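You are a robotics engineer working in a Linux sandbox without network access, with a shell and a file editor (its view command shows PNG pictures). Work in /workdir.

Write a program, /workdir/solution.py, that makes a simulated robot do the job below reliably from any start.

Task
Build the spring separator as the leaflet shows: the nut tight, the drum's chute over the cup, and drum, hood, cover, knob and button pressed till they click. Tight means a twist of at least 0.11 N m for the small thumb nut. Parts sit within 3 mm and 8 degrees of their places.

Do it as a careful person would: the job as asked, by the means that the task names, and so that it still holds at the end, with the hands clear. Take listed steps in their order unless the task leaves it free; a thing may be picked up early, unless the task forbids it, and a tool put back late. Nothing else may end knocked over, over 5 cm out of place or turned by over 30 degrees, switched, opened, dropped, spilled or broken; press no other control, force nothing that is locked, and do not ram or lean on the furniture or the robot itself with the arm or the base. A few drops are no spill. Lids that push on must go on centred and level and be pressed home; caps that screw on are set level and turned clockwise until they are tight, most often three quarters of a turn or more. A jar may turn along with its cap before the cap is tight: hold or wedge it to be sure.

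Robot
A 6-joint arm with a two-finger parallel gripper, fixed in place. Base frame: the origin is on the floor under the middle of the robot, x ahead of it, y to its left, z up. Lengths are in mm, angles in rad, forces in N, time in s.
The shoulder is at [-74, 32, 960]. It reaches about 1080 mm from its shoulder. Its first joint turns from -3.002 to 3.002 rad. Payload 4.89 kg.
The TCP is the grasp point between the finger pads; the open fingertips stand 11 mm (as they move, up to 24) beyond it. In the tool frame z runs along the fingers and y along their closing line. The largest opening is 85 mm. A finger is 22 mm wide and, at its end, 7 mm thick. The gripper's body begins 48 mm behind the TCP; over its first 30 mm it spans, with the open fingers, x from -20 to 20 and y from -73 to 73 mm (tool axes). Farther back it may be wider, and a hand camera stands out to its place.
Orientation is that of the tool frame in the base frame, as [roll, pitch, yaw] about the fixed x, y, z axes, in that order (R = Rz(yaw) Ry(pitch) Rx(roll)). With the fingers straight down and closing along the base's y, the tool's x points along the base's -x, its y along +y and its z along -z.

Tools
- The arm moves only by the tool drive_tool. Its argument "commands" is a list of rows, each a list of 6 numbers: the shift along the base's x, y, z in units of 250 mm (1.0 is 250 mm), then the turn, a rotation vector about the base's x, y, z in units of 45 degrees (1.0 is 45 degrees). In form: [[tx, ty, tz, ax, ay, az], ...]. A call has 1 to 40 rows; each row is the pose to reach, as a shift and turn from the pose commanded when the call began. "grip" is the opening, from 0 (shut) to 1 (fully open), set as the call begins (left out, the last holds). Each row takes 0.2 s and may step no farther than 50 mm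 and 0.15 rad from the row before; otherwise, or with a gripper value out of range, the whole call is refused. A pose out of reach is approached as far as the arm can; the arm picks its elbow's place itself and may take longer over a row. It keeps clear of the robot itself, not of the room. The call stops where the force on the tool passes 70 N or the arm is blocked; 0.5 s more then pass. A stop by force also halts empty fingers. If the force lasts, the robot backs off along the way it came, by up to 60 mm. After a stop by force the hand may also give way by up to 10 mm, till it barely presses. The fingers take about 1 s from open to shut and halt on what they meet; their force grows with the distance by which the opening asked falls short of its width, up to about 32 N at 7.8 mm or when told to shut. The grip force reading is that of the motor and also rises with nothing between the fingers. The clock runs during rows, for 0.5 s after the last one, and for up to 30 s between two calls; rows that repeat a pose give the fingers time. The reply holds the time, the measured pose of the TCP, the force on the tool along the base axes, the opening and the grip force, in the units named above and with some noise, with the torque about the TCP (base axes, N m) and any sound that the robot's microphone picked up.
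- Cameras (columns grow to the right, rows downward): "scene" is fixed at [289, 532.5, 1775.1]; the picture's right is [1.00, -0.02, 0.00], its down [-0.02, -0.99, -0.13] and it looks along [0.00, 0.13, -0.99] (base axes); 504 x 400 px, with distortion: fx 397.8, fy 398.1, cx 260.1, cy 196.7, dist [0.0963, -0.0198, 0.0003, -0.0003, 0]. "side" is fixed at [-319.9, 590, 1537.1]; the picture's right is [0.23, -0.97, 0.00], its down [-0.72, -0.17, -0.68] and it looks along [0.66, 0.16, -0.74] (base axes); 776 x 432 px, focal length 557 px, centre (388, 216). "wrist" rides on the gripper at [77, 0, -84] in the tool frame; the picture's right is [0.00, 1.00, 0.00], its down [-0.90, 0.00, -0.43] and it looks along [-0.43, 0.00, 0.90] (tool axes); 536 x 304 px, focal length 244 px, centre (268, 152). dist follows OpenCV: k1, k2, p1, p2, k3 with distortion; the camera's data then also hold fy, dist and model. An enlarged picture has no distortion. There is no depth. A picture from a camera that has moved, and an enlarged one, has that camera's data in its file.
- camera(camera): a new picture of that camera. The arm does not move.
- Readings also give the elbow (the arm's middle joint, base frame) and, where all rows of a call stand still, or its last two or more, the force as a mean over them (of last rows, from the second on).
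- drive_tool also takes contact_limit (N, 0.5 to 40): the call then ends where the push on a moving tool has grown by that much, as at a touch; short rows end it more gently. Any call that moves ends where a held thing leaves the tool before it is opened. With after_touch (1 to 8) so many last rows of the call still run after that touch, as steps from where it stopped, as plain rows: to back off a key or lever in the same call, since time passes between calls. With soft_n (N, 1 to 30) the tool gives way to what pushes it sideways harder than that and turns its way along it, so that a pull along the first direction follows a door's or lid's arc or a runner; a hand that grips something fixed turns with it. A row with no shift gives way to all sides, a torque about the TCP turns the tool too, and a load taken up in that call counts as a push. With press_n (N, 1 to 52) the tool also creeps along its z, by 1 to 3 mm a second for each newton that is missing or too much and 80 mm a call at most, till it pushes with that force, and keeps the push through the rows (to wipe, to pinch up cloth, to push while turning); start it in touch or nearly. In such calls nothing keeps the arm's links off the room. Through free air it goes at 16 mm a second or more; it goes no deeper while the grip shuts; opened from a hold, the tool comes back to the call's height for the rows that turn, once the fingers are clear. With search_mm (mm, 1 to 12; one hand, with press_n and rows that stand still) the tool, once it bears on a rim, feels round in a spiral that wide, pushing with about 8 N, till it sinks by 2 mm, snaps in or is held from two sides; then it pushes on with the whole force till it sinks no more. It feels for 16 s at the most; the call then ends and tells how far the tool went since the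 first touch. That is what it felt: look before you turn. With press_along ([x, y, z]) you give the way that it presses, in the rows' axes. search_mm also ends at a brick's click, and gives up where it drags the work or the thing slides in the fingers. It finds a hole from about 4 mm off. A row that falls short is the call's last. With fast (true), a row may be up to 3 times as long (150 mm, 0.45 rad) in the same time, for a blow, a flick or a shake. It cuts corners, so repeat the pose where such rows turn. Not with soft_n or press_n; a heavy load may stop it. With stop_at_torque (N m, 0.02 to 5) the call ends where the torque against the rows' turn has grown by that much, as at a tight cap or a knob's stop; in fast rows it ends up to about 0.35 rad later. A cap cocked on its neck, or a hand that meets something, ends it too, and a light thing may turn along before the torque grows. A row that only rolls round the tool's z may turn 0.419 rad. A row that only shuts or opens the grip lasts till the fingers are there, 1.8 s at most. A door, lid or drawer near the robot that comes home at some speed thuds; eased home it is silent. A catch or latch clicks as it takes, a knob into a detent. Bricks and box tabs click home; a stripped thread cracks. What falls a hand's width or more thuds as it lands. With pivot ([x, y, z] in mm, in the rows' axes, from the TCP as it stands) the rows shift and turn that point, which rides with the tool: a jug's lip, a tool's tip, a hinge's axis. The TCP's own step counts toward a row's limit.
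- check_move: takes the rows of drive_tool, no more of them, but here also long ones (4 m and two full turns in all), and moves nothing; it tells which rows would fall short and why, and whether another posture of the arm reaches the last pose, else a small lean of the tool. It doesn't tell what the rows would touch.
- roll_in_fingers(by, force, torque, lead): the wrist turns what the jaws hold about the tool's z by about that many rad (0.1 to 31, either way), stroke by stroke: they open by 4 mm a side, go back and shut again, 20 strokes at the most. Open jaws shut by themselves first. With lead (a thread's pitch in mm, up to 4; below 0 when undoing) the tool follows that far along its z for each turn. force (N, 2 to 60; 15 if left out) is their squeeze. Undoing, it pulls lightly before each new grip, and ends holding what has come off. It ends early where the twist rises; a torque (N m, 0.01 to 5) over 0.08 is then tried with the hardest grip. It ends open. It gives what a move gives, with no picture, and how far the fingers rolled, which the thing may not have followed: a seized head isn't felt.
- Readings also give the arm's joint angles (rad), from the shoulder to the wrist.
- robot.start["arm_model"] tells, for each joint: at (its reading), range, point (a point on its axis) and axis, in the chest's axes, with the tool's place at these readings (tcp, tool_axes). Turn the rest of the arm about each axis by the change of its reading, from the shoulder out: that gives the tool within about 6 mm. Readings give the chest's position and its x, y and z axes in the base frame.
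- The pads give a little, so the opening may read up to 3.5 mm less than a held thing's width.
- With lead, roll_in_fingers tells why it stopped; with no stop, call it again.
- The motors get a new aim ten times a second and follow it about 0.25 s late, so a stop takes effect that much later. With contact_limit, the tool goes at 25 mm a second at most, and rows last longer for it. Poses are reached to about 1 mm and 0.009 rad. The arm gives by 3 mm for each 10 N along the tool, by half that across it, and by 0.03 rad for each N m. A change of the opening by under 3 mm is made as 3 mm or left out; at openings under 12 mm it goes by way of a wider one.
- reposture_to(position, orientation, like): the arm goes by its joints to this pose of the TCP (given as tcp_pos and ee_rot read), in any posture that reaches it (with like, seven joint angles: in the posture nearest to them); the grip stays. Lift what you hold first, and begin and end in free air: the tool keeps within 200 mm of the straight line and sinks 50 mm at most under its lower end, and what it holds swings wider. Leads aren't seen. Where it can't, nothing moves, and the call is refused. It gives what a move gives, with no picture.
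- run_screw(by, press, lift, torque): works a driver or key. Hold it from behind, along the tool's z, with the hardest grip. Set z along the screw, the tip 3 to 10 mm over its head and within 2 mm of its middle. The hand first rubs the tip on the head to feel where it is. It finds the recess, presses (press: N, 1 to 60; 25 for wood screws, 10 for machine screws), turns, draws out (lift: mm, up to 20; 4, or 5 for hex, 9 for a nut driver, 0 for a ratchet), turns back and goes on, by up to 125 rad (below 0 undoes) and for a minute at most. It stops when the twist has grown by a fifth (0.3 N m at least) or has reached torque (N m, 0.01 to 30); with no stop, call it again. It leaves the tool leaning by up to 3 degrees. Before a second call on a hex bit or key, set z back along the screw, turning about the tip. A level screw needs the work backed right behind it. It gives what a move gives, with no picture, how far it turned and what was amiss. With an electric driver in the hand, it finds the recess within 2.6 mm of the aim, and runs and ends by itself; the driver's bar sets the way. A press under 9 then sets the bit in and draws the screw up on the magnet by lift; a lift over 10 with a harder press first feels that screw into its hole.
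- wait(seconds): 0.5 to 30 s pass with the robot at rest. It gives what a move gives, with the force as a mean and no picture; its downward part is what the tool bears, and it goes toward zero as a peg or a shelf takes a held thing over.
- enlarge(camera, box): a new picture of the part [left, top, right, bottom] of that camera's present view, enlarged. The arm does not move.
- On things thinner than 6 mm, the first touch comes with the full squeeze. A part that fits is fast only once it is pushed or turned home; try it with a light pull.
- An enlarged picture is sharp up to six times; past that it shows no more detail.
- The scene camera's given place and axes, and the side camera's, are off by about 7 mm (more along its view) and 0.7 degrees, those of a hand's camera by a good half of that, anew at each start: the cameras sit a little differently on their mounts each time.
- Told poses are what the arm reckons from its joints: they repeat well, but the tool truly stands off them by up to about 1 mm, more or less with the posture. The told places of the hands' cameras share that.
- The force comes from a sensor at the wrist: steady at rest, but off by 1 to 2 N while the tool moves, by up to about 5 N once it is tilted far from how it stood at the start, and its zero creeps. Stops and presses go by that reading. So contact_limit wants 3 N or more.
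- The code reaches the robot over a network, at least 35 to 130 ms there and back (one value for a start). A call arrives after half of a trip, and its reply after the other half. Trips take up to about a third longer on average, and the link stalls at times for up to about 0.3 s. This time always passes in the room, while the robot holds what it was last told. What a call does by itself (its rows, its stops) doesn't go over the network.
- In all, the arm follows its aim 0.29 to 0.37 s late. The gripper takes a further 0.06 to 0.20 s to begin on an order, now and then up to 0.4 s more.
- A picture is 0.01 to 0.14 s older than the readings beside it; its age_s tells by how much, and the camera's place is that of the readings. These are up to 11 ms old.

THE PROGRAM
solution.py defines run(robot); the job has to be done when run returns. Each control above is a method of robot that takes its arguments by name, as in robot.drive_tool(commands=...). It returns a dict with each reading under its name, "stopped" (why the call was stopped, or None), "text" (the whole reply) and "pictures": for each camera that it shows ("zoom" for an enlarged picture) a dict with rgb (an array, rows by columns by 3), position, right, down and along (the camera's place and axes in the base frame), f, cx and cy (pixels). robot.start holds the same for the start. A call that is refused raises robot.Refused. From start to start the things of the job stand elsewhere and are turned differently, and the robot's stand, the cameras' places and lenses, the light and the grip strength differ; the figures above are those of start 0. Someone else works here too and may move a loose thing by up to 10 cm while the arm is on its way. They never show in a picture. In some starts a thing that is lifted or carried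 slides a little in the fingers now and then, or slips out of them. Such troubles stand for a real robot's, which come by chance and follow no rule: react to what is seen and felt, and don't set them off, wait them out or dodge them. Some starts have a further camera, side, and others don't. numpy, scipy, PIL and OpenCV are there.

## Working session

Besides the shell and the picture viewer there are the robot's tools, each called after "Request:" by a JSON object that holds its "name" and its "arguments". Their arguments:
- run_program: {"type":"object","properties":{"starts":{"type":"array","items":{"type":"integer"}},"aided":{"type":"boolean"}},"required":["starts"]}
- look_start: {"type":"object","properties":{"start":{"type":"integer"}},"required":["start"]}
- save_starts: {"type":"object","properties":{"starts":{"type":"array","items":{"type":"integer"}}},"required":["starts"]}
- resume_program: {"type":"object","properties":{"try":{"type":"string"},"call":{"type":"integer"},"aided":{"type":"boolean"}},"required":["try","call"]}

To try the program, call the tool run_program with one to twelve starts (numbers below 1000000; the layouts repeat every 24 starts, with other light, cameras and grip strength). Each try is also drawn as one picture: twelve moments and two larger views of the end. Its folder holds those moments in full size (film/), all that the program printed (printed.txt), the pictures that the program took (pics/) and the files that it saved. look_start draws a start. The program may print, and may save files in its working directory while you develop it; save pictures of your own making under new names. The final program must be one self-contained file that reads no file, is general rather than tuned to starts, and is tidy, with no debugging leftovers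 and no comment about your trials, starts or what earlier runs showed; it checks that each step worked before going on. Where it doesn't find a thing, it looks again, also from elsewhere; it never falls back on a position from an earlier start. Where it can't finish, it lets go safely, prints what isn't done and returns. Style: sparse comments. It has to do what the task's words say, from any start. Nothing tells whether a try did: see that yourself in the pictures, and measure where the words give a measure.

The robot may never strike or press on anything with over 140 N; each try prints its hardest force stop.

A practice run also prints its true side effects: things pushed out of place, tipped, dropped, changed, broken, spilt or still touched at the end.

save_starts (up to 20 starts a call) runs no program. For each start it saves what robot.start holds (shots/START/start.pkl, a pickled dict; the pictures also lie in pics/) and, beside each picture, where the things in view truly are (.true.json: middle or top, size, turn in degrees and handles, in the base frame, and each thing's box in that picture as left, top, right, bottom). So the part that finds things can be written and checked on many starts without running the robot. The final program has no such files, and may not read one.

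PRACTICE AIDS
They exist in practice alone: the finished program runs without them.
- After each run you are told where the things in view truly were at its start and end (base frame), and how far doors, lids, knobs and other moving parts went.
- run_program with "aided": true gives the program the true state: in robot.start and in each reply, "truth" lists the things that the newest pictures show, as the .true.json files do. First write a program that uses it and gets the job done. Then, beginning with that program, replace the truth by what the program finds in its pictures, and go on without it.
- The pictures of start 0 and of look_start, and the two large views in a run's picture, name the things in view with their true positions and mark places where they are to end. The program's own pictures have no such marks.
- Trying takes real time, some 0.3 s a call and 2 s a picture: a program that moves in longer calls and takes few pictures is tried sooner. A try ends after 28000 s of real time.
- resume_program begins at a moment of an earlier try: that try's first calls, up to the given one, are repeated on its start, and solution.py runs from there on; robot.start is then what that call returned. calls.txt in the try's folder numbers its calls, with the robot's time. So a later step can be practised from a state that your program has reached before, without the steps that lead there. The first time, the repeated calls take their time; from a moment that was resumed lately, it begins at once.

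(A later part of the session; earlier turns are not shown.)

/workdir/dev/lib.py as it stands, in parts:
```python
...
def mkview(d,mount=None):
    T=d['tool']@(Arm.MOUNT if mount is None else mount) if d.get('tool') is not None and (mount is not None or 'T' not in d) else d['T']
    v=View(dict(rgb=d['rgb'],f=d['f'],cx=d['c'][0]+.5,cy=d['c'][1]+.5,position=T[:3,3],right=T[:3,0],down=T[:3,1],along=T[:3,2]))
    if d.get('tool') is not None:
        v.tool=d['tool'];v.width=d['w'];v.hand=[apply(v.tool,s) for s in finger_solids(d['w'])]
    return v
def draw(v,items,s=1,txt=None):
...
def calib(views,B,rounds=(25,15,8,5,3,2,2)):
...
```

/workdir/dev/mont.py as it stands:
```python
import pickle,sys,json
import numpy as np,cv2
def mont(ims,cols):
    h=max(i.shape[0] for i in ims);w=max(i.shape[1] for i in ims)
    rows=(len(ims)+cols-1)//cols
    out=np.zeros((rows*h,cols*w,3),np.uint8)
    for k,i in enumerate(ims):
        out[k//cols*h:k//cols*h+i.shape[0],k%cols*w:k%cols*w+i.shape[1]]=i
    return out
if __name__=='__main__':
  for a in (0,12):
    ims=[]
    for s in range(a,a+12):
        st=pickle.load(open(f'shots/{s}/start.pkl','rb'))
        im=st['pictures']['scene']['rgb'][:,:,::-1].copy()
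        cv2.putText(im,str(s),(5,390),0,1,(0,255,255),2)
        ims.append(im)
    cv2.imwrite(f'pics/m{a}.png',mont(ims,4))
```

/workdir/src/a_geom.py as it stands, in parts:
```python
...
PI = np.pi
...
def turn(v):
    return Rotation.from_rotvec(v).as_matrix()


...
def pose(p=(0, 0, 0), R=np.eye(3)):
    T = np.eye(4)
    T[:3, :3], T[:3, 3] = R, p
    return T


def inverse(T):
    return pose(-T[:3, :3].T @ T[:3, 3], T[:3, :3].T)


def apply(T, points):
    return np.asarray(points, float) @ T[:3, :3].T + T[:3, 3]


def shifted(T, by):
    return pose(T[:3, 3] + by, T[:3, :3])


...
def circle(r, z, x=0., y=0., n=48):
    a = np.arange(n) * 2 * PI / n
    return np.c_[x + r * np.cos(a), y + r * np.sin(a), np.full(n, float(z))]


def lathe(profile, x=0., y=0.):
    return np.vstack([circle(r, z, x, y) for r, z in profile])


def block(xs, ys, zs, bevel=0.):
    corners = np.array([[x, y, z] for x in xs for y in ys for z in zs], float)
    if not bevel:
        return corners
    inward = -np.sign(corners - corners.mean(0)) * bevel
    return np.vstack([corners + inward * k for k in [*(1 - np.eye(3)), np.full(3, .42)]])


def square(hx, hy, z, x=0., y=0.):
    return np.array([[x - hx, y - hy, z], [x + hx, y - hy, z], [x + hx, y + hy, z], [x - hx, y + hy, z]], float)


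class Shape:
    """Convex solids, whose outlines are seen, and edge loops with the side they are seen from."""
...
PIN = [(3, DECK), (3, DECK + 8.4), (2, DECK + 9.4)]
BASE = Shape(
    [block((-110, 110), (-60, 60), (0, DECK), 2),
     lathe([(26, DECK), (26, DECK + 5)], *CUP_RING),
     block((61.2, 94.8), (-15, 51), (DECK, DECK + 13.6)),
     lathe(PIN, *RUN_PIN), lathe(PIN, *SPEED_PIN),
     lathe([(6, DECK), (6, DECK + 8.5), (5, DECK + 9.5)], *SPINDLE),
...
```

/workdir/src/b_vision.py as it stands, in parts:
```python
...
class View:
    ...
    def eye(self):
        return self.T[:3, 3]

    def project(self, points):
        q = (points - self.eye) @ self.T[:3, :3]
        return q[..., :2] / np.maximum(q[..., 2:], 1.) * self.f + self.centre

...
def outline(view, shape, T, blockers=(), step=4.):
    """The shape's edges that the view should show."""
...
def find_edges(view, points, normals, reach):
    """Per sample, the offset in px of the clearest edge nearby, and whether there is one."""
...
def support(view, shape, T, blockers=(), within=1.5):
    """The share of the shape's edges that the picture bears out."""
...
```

View /workdir/pics/v.png

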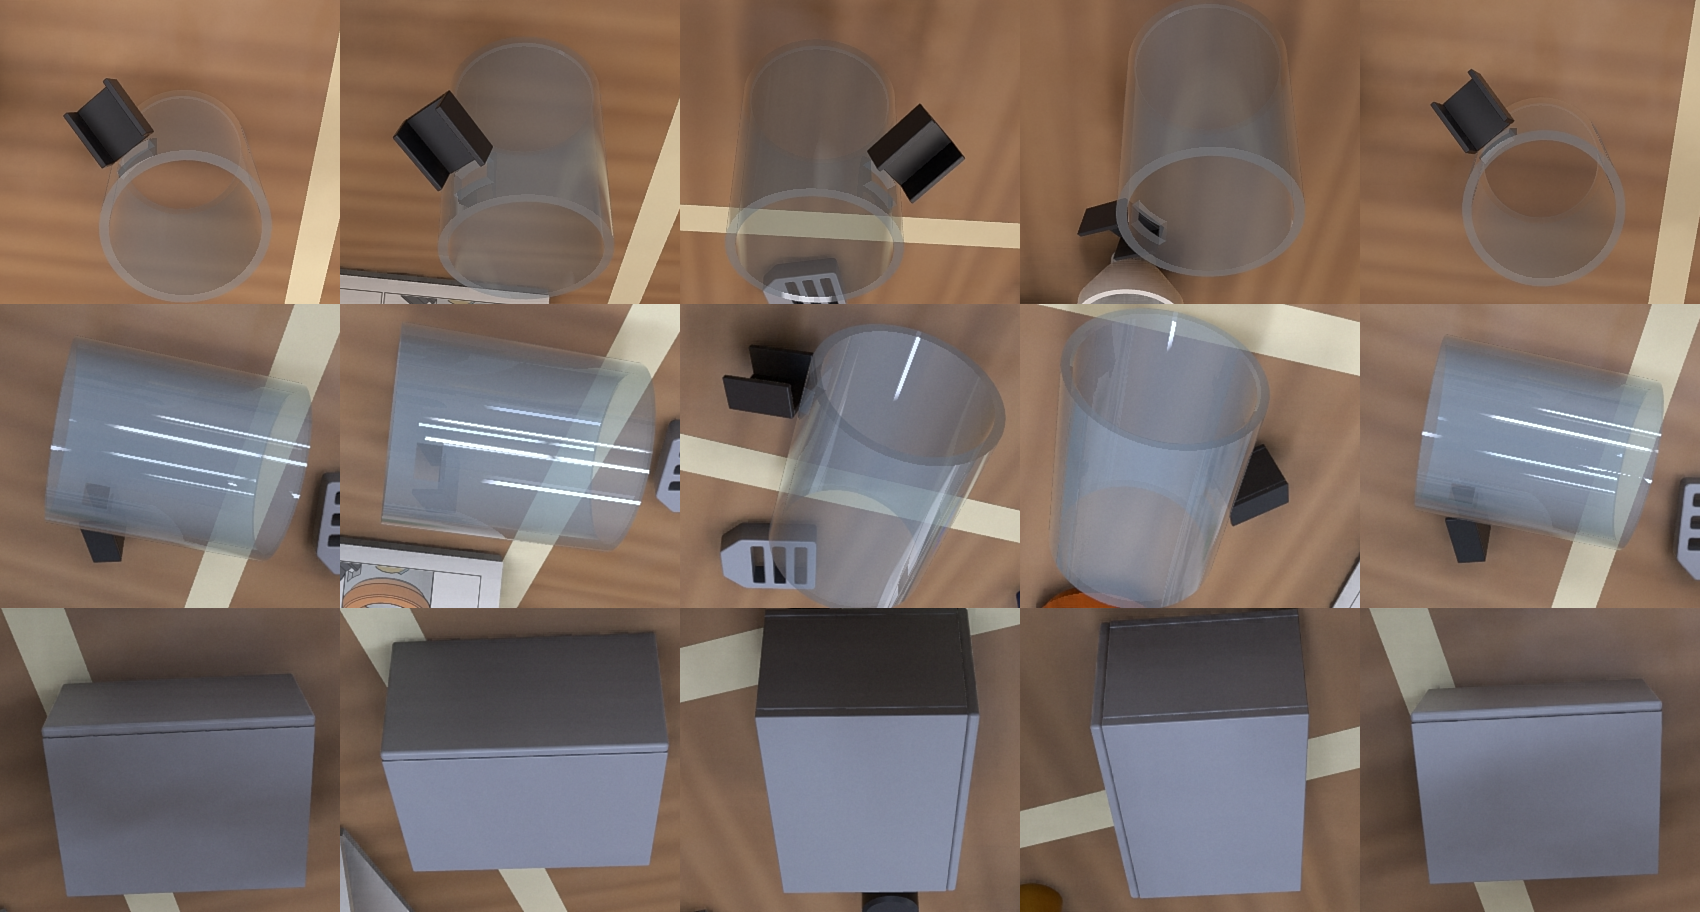

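```bash
cd /workdir; cat >> dev/lib.py <<'E'
def fitgeo(sets,make,G,reaches=(10,6,4,3,2),sig=1.5):
    """sets: list of (views,T0,dof mask, per-view shift); make(**G)->Shape"""
    from scipy.optimize import least_squares
    from scipy.spatial import cKDTree
    names=list(G);n=len(names);nv=sum(len(s[0]) for s in sets)
    x0=np.r_[list(G.values()),np.zeros(6*len(sets)+3*nv)];x=x0.copy()
    def items(x):
        sh=make(**dict(zip(names,x)));k=n+6*len(sets)
        for i,(V,T,mask) in enumerate(sets):
            d=x[n+6*i:n+6*i+6]*mask;Ti=pose(T[:3,3]+d[:3],turn(Z*d[5]*.03)@T[:3,:3]@turn(np.r_[0,d[4],d[3]]*.03))
            for v in V:
                yield v,sh,shifted(Ti,x[k:k+3]);k+=3
    pri=np.r_[np.full(n,1/sig),np.full(6*len(sets),.05),np.full(3*nv,1/.5)]
    for reach in reaches:
        Q=[]
        for v,sh,T in items(x):
            p,nr=outline(v,sh,T);o,f=find_edges(v,p,nr,reach);Q.append(((v.project(p)+nr*o[:,None])[f],v.project(p)[f],nr[f]))
        def res(x):
            out=[]
            for (v,sh,T),(q,u0,n0) in zip(items(x),Q):
                p,nr=outline(v,sh,T,step=2);u=v.project(p);i=cKDTree(np.c_[u,nr*15]).query(np.c_[u0,n0*15])[1]
                out.append(((q-u[i])*nr[i]).sum(1))
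            return np.concatenate(out)
        r0=res(x);J=np.stack([(res(x+e*.1)-r0)/.1 for e in np.eye(len(x))],1);J=np.clip(J,-60,60)
        w=.3/(1+(r0/max(reach/3,.6))**2)
        x=x-np.linalg.solve(J.T@(J*w[:,None])+np.diag(pri**2),J.T@(r0*w)+pri**2*(x-x0))
    return {a:round(float(b),2) for a,b in zip(names,x)},list(items(x)),float(np.median(abs(res(x))))
E
cat > dev/g3.py <<'E'
exec(open('/workdir/dev/lib.py').read())
DD={};M={}
for s in (5,8):
    D=DD[s]=pickle.load(open(f'runs/009_start{s}/D.pkl','rb'))
    Db=[d for d in D if d['tag']=='base'];V=[mkview(d) for d in Db]
    m,B2=calib(V[::2],Db[0]['B']);M[s]=m,B2[2,3]
    print(s,m[:3,3],B2[:3,3],[round(support(v,BASE,B2),2) for v in V])
pickle.dump(M,open('dev/M.pkl','wb'))
rs=round_shape
mk={'disc':(lambda r,c,h,ri:rs([[(r,0),(r,h-c),(r-c,h)]],[(ri,h),(r-c,h)]),dict(r=25.5,c=1.5,h=10,ri=6.7)),
'nut':(lambda r,c,z0,h,ri:rs([[(r-c,z0),(r,z0+c),(r,h-c),(r-c,h)],[(7.2,0),(7.2,z0)]],[(ri,h)]),dict(r=11.3,c=.7,z0=4,h=14,ri=3.2)),
'battery':(lambda r,h,c,rn,hn:rs([[(r,0),(r,h-c),(r-c,h)],[(rn,h),(rn,hn)]],[(r-c,h)]),dict(r=13,h=48,c=1,rn=3.3,hn=50)),
'button':(lambda r,h,c:rs([[(r,0),(r,h-c),(r-c,h)]],[(r-c,h)]),dict(r=8.5,h=15,c=1.8)),
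'knob':(lambda r,h,c:rs([[(r,0),(r,h-c),(r-c,h)]],[(r-c,h)]),dict(r=11,h=18,c=1.5)),
'cup':(lambda r,h,c,ri:rs([[(r-c,0),(r,c),(r,h-c),(r-c,h)]],[(ri,h)]),dict(r=22,h=36,c=1,ri=19)),
'ring':(lambda r,h,c,ri,z0,rp:rs([[(r,z0),(r,h-c),(r-c,h)],[(rp-1,0),(rp,1),(rp,z0)]],[(ri,h)]),dict(r=29.5,h=18,c=1,ri=20,z0=8,rp=25.6)),
'hood':(lambda r,h,c,ri,z0:rs([[(r,z0),(r,h-c),(r-c,h)]],[(ri,h)]),dict(r=29.5,h=20,c=1,ri=11.7,z0=8)),
'hopper':(lambda r,h,ri,z1,r0,rp:rs([[(r0,12),(r,z1),(r,h)],[(rp,0),(rp,12)]],[(ri,h),(r,h)]),dict(r=25,h=37,ri=22,z1=27,r0=16,rp=11.2)),
'rotor':(lambda r,t,rh,h,L,w,hv,q:Shape([lathe([(r,0),(r,t)]),lathe([(rh,t),(rh,h)]),block((-L,L),(-w,w),(t,hv)),block((-w,w),(-L,L),(t,hv))],[(square(q,q,h),Z),(circle(rh,h),Z)]),dict(r=21.5,t=4.5,rh=8.2,h=14,L=21.3,w=1.8,hv=11,q=3.5)),
}
ims=[]
for k in sys.argv[1:]:
    sets=[]
    for s in (5,8):
        Ds=[d for d in DD[s] if d['tag']==k];t=Ds[0]['truth']
        sets.append(([mkview(d,M[s][0]) for d in Ds],pose(np.r_[t['centre'][:2],M[s][1]],turn(Z*np.radians(t['yaw']))),np.array([1,1,1,0,0,k=='rotor'])))
    g,it,r=fitgeo(sets,*mk[k]);print(k,g,round(r,2),np.array([i[2][2,3] for i in it]))
    ims+=[draw(v,[(sh,T)])[:,110:426] for v,sh,T in it[::3]]
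cv2.imwrite(f'pics/v_{sys.argv[1]}.png',mont(ims,5))
E
export OMP_NUM_THREADS=1 OPENBLAS_NUM_THREADS=1; (python3 dev/g3.py disc nut battery button knob &  python3 dev/g3.py cup ring hood hopper rotor; wait); python3 -c "
import cv2,numpy as np
cv2.imwrite('pics/v.png',np.vstack([cv2.imread('pics/v_disc.png'),cv2.imread('pics/v_cup.png')]))"
```

```text
5 [ 80.82  -2.34 -83.05] [484.1  467.62 741.21] [0.95, 0.12, 0.95, 0.42, 0.93, 0.36, 0.94, 0.21, 0.95, 0.17, 0.96, 0.13]
8 [ 76.07   2.99 -84.23] [198.61 689.48 742.27] [0.98, 0.23, 0.96, 0.27, 0.96, 0.26, 0.97, 0.18, 0.96, 0.39, 0.97, 0.13]
disc {'r': 25.58, 'c': 1.68, 'h': 10.11, 'ri': 6.53} 0.15 [739.2  739.32 739.6  740.32 740.27 740.32]
nut {'r': 11.29, 'c': 0.63, 'z0': 3.49, 'h': 13.81, 'ri': 3.25} 0.47 [739.28 739.61 739.78 740.3  740.65 740.77]
battery {'r': 13.03, 'h': 47.51, 'c': 0.98, 'rn': 3.3, 'hn': 50.0} 0.16 [740.66 740.2  740.35 741.28 741.26 741.45]
button {'r': 8.51, 'h': 14.54, 'c': 1.48} 0.1 [740.   739.82 739.94 740.99 740.8  740.96]
knob {'r': 10.98, 'h': 17.58, 'c': 1.45} 0.12 [739.92 739.62 739.69 740.97 740.65 740.41]
5 [ 80.82  -2.34 -83.05] [484.1  467.62 741.21] [0.95, 0.12, 0.95, 0.42, 0.93, 0.36, 0.94, 0.21, 0.95, 0.17, 0.96, 0.13]
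8 [ 76.07   2.99 -84.23] [198.61 689.48 742.27] [0.98, 0.23, 0.96, 0.27, 0.96, 0.26, 0.97, 0.18, 0.96, 0.39, 0.97, 0.13]
cup {'r': 22.11, 'h': 35.02, 'c': -0.1, 'ri': 19.11} 0.16 [741.19 740.67 741.03 742.28 741.92 741.65]
ring {'r': 29.61, 'h': 18.23, 'c': 1.0, 'ri': 20.49, 'z0': 8.06, 'rp': 25.18} 0.1 [739.05 738.82 739.49 740.41 740.2  740.17]
hood {'r': 29.59, 'h': 20.25, 'c': 0.99, 'ri': 11.65, 'z0': 8.03} 0.09 [739.32 738.89 739.15 740.27 740.16 740.09]
hopper {'r': 25.11, 'h': 36.13, 'ri': 21.98, 'z1': 27.15, 'r0': 15.73, 'rp': 11.06} 0.13 [740.43 740.2  740.66 741.45 741.38 741.33]
rotor {'r': 21.79, 't': 3.27, 'rh': 8.31, 'h': 12.3, 'L': 21.25, 'w': 1.86, 'hv': 9.19, 'q': 3.59} 0.42 [740.58 742.46 742.11 743.57 742.97 743.31]
```

View /workdir/pics/v.png

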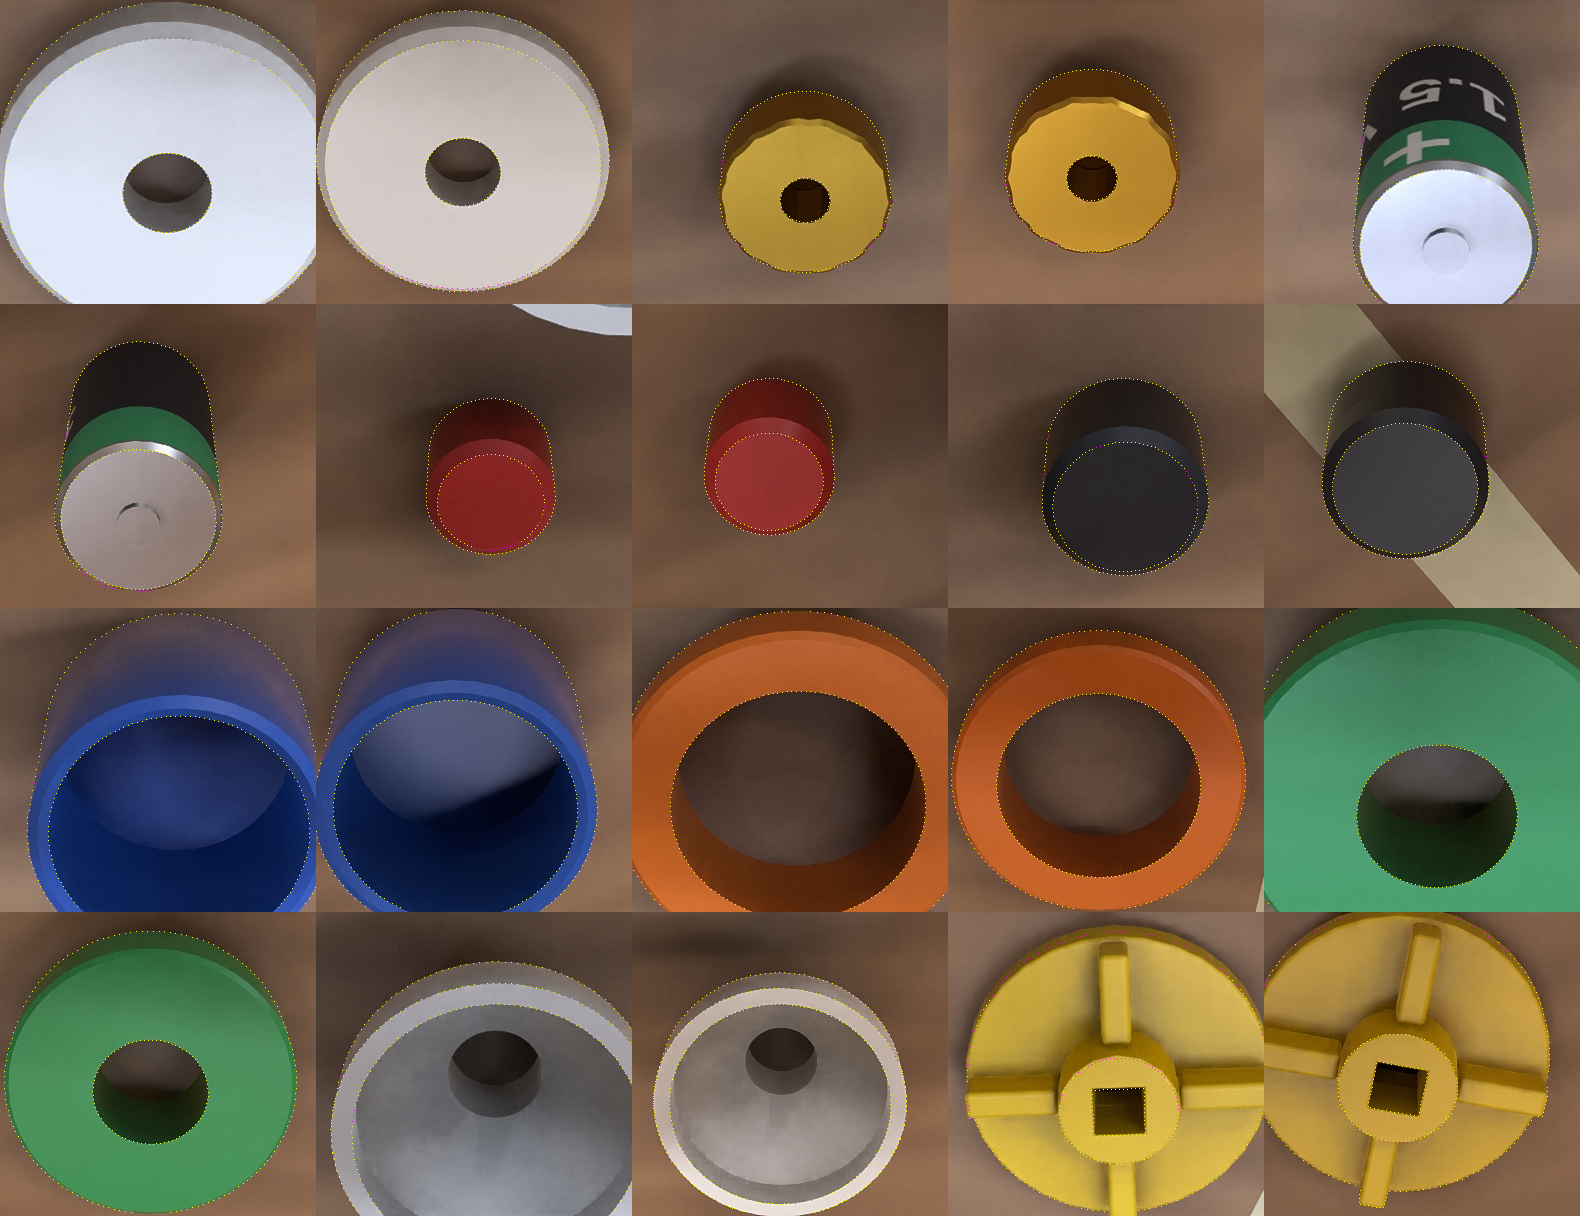

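```bash
cd /workdir; cat > dev/g4.py <<'E'
exec(open('/workdir/dev/lib.py').read())
M=pickle.load(open('dev/M.pkl','rb'));DD={s:pickle.load(open(f'runs/009_start{s}/D.pkl','rb')) for s in (5,8)}
ims=[]
if sys.argv[1]=='base':
    def mk(z0,bv,rx,ry,ro,ri,rh,hx,hy,hw,hl,hh,wy,wr,p0x,p0y,p1x,p1y,ph,pc,sx,sy,cr,ch,cc,q,sh,tr,th,tc):
        d=40;PIN=[(3,d),(3,d+ph-pc),(3-pc,d+ph)]
        return Shape([block((-110,110),(-60,60),(z0,d),bv),lathe([(ro,d),(ro,d+rh)],rx,ry),block((hx-hw,hx+hw),(hy-hl,hy+hl),(d,d+hh)),lathe(PIN,p0x,p0y),lathe(PIN,p1x,p1y),
         lathe([(cr,d),(cr,d+ch-cc),(cr-cc,d+ch)],sx,sy),block((sx-q,sx+q),(sy-q,sy+q),(d+ch,d+sh)),lathe([(tr,d+sh),(tr,d+th-tc),(tr-tc,d+th)],sx,sy)],
         [(circle(ri,d+rh,rx,ry),Z),(circle(wr,d+hh,hx,hy-wy),Z),(circle(wr,d+hh,hx,hy+wy),Z),(circle(tr-tc,d+th,sx,sy),Z),(circle(3-pc,d+ph,p0x,p0y),Z),(circle(3-pc,d+ph,p1x,p1y),Z),(circle(cr-cc,d+ch,sx,sy),Z)],apart=True)
    G=dict(z0=0,bv=2,rx=6,ry=5,ro=26,ri=23.1,rh=5,hx=78,hy=18,hw=16.8,hl=33,hh=13.6,wy=16.2,wr=14.3,p0x=28,p0y=-43,p1x=78,p1y=-42,ph=9.4,pc=1,sx=-62,sy=5,cr=6,ch=9.5,cc=1,q=3,sh=23.5,tr=3,th=37,tc=1.2)
    sets=[]
    for s in (5,8):
        Db=[d for d in DD[s] if d['tag']=='base'];V=[mkview(d) for d in Db];m,B=calib(V[::2],Db[0]['B'])
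        for k in (0,2,6,8,10): sets.append(([mkview(d,m) for d in Db[k:k+2]],B,np.array([1,1,1,1,1,1])))
    sets=sets[0::2]
    g,it,r=fitgeo(sets,mk,G,reaches=(7,4,3,2));print(g,r,np.array([i[2][2,3] for i in it]))
    ims=[draw(v,[(sh,T)]) for v,sh,T in it[:6]]
    cv2.imwrite('pics/v_a.png',mont(ims,3))
else:
    def mk(r,ri,h,x0,z0,a,L,w,lo):
        sl=pose((x0,0,z0),turn(Y*a/20))
        return Shape([apply(sl,block((0,L),(-w,w),(-lo,0)))],[(circle(q,z),None) for q in (ri,r) for z in (0,h)],[lathe([(r,0),(r,h)])])
    G=dict(r=29.5,ri=26,h=72,x0=36,z0=57,a=10,L=20,w=10,lo=10)
    Ds=[d for d in DD[8] if d['tag']=='drum'];t=Ds[0]['truth'];R=turn(Z*np.radians(t['yaw']))
    T=pose(np.r_[t['centre'][:2],740.3]-R[:,0]*11.8,R)
    V=[mkview(d,M[8][0]) for d in Ds]
    g,it,r=fitgeo([(V,T,np.array([1,1,1,0,0,1]))],mk,G,reaches=(20,14,10,7,4,3,2),sig=3);print(g,r,np.array([i[2][:3,3] for i in it]))
    ims=[draw(v,[(sh,T)])[:,110:426] for v,sh,T in it]
    # fingers
    def mkf(hx,t,dz,cr,dy):
        S=[]
        for s in(-1,1):
            a=np.linspace(0,PI/2,6);prof=[(k*(hx-cr+cr*np.cos(b)),11+dz-cr+cr*np.sin(b)) for k in(-1,1) for b in a]+[(hx,-26),(-hx,-26)]
            S.append(np.array([(x,s*y,z) for x,z in prof for y in(42.5+dy,42.5+dy+t)]))
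        return Shape(S)
    for s in (5,8):
        V=[mkview(d,M[s][0]) for d in DD[s] if d['tag']=='fingers']
        for v in V:
            v.hand=[apply(v.tool,block((-12,12),(k*49.7,k*70),(-30,6))) for k in(-1,1)]+[apply(v.tool,block((-20,20),(k*40,k*70),(-50,-16))) for k in(-1,1)]
        g,it,r=fitgeo([([v],v.tool,np.array([1,1,1,0,0,0])) for v in V],mkf,dict(hx=11,t=6.5,dz=0,cr=4,dy=0),reaches=(8,6,4,3,2),sig=1.5)
        print(g,r,[v.width for v in V],np.array([(inverse(v.tool)@T)[:3,3] for v,sh,T in it]))
        ims2=[draw(v,[(sh,T)],2)[130:434] for v,sh,T in it][:1]
        cv2.imwrite(f'pics/f{s}.png',ims2[0])
    cv2.imwrite('pics/v_b.png',np.vstack([mont(ims,5),np.hstack([cv2.imread('pics/f5.png')[:,:790],cv2.imread('pics/f8.png')[:,-790:]])]))
E
export OMP_NUM_THREADS=1 OPENBLAS_NUM_THREADS=1; (python3 dev/g4.py base &  python3 dev/g4.py drum; wait); python3 -c "
import cv2,numpy as np
cv2.imwrite('pics/v.png',np.vstack([cv2.imread('pics/v_a.png')[:,:1580],cv2.imread('pics/v_b.png')]))"
```

```text
{'r': 29.67, 'ri': 26.42, 'h': 72.34, 'x0': 32.39, 'z0': 60.25, 'a': 7.21, 'L': 21.74, 'w': 10.19, 'lo': 7.96} 0.27166533909191376 [[  0.88 834.03 739.82]
 [  0.76 833.85 739.88]
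 [  0.88 833.89 739.91]
 [  0.75 833.65 739.9 ]
 [  0.74 833.71 739.63]]
{'hx': 10.82, 't': 6.52, 'dz': 0.21, 'cr': 4.75, 'dy': -0.06} 0.2521358509762581 [85.0, 85.0, 85.0] [[ 1.06  0.18 -0.96]
 [ 1.04  0.19 -0.91]
 [ 1.08  0.18 -0.92]]
{'hx': 10.94, 't': 6.64, 'dz': 0.18, 'cr': 4.75, 'dy': 0.38} 0.2945234463767723 [85.2, 85.2, 85.2] [[ 0.38  0.01 -0.21]
 [ 0.42  0.03 -0.13]
 [ 0.39  0.03 -0.22]]
{'z0': -0.21, 'bv': 2.44, 'rx': 6.18, 'ry': 5.14, 'ro': 26.09, 'ri': 23.2, 'rh': 4.69, 'hx': 78.51, 'hy': 18.19, 'hw': 16.89, 'hl': 33.04, 'hh': 13.22, 'wy': 16.31, 'wr': 14.26, 'p0x': 28.29, 'p0y': -43.01, 'p1x': 78.45, 'p1y': -42.06, 'ph': 9.39, 'pc': 1.01, 'sx': -61.99, 'sy': 5.02, 'cr': 5.95, 'ch': 10.14, 'cc': 0.95, 'q': 2.93, 'sh': 23.58, 'tr': 2.97, 'th': 35.65, 'tc': 1.03} 0.19182242878681932 [741.7  741.47 741.23 741.09 741.16 740.78 742.35 742.25 742.25 741.98]
```

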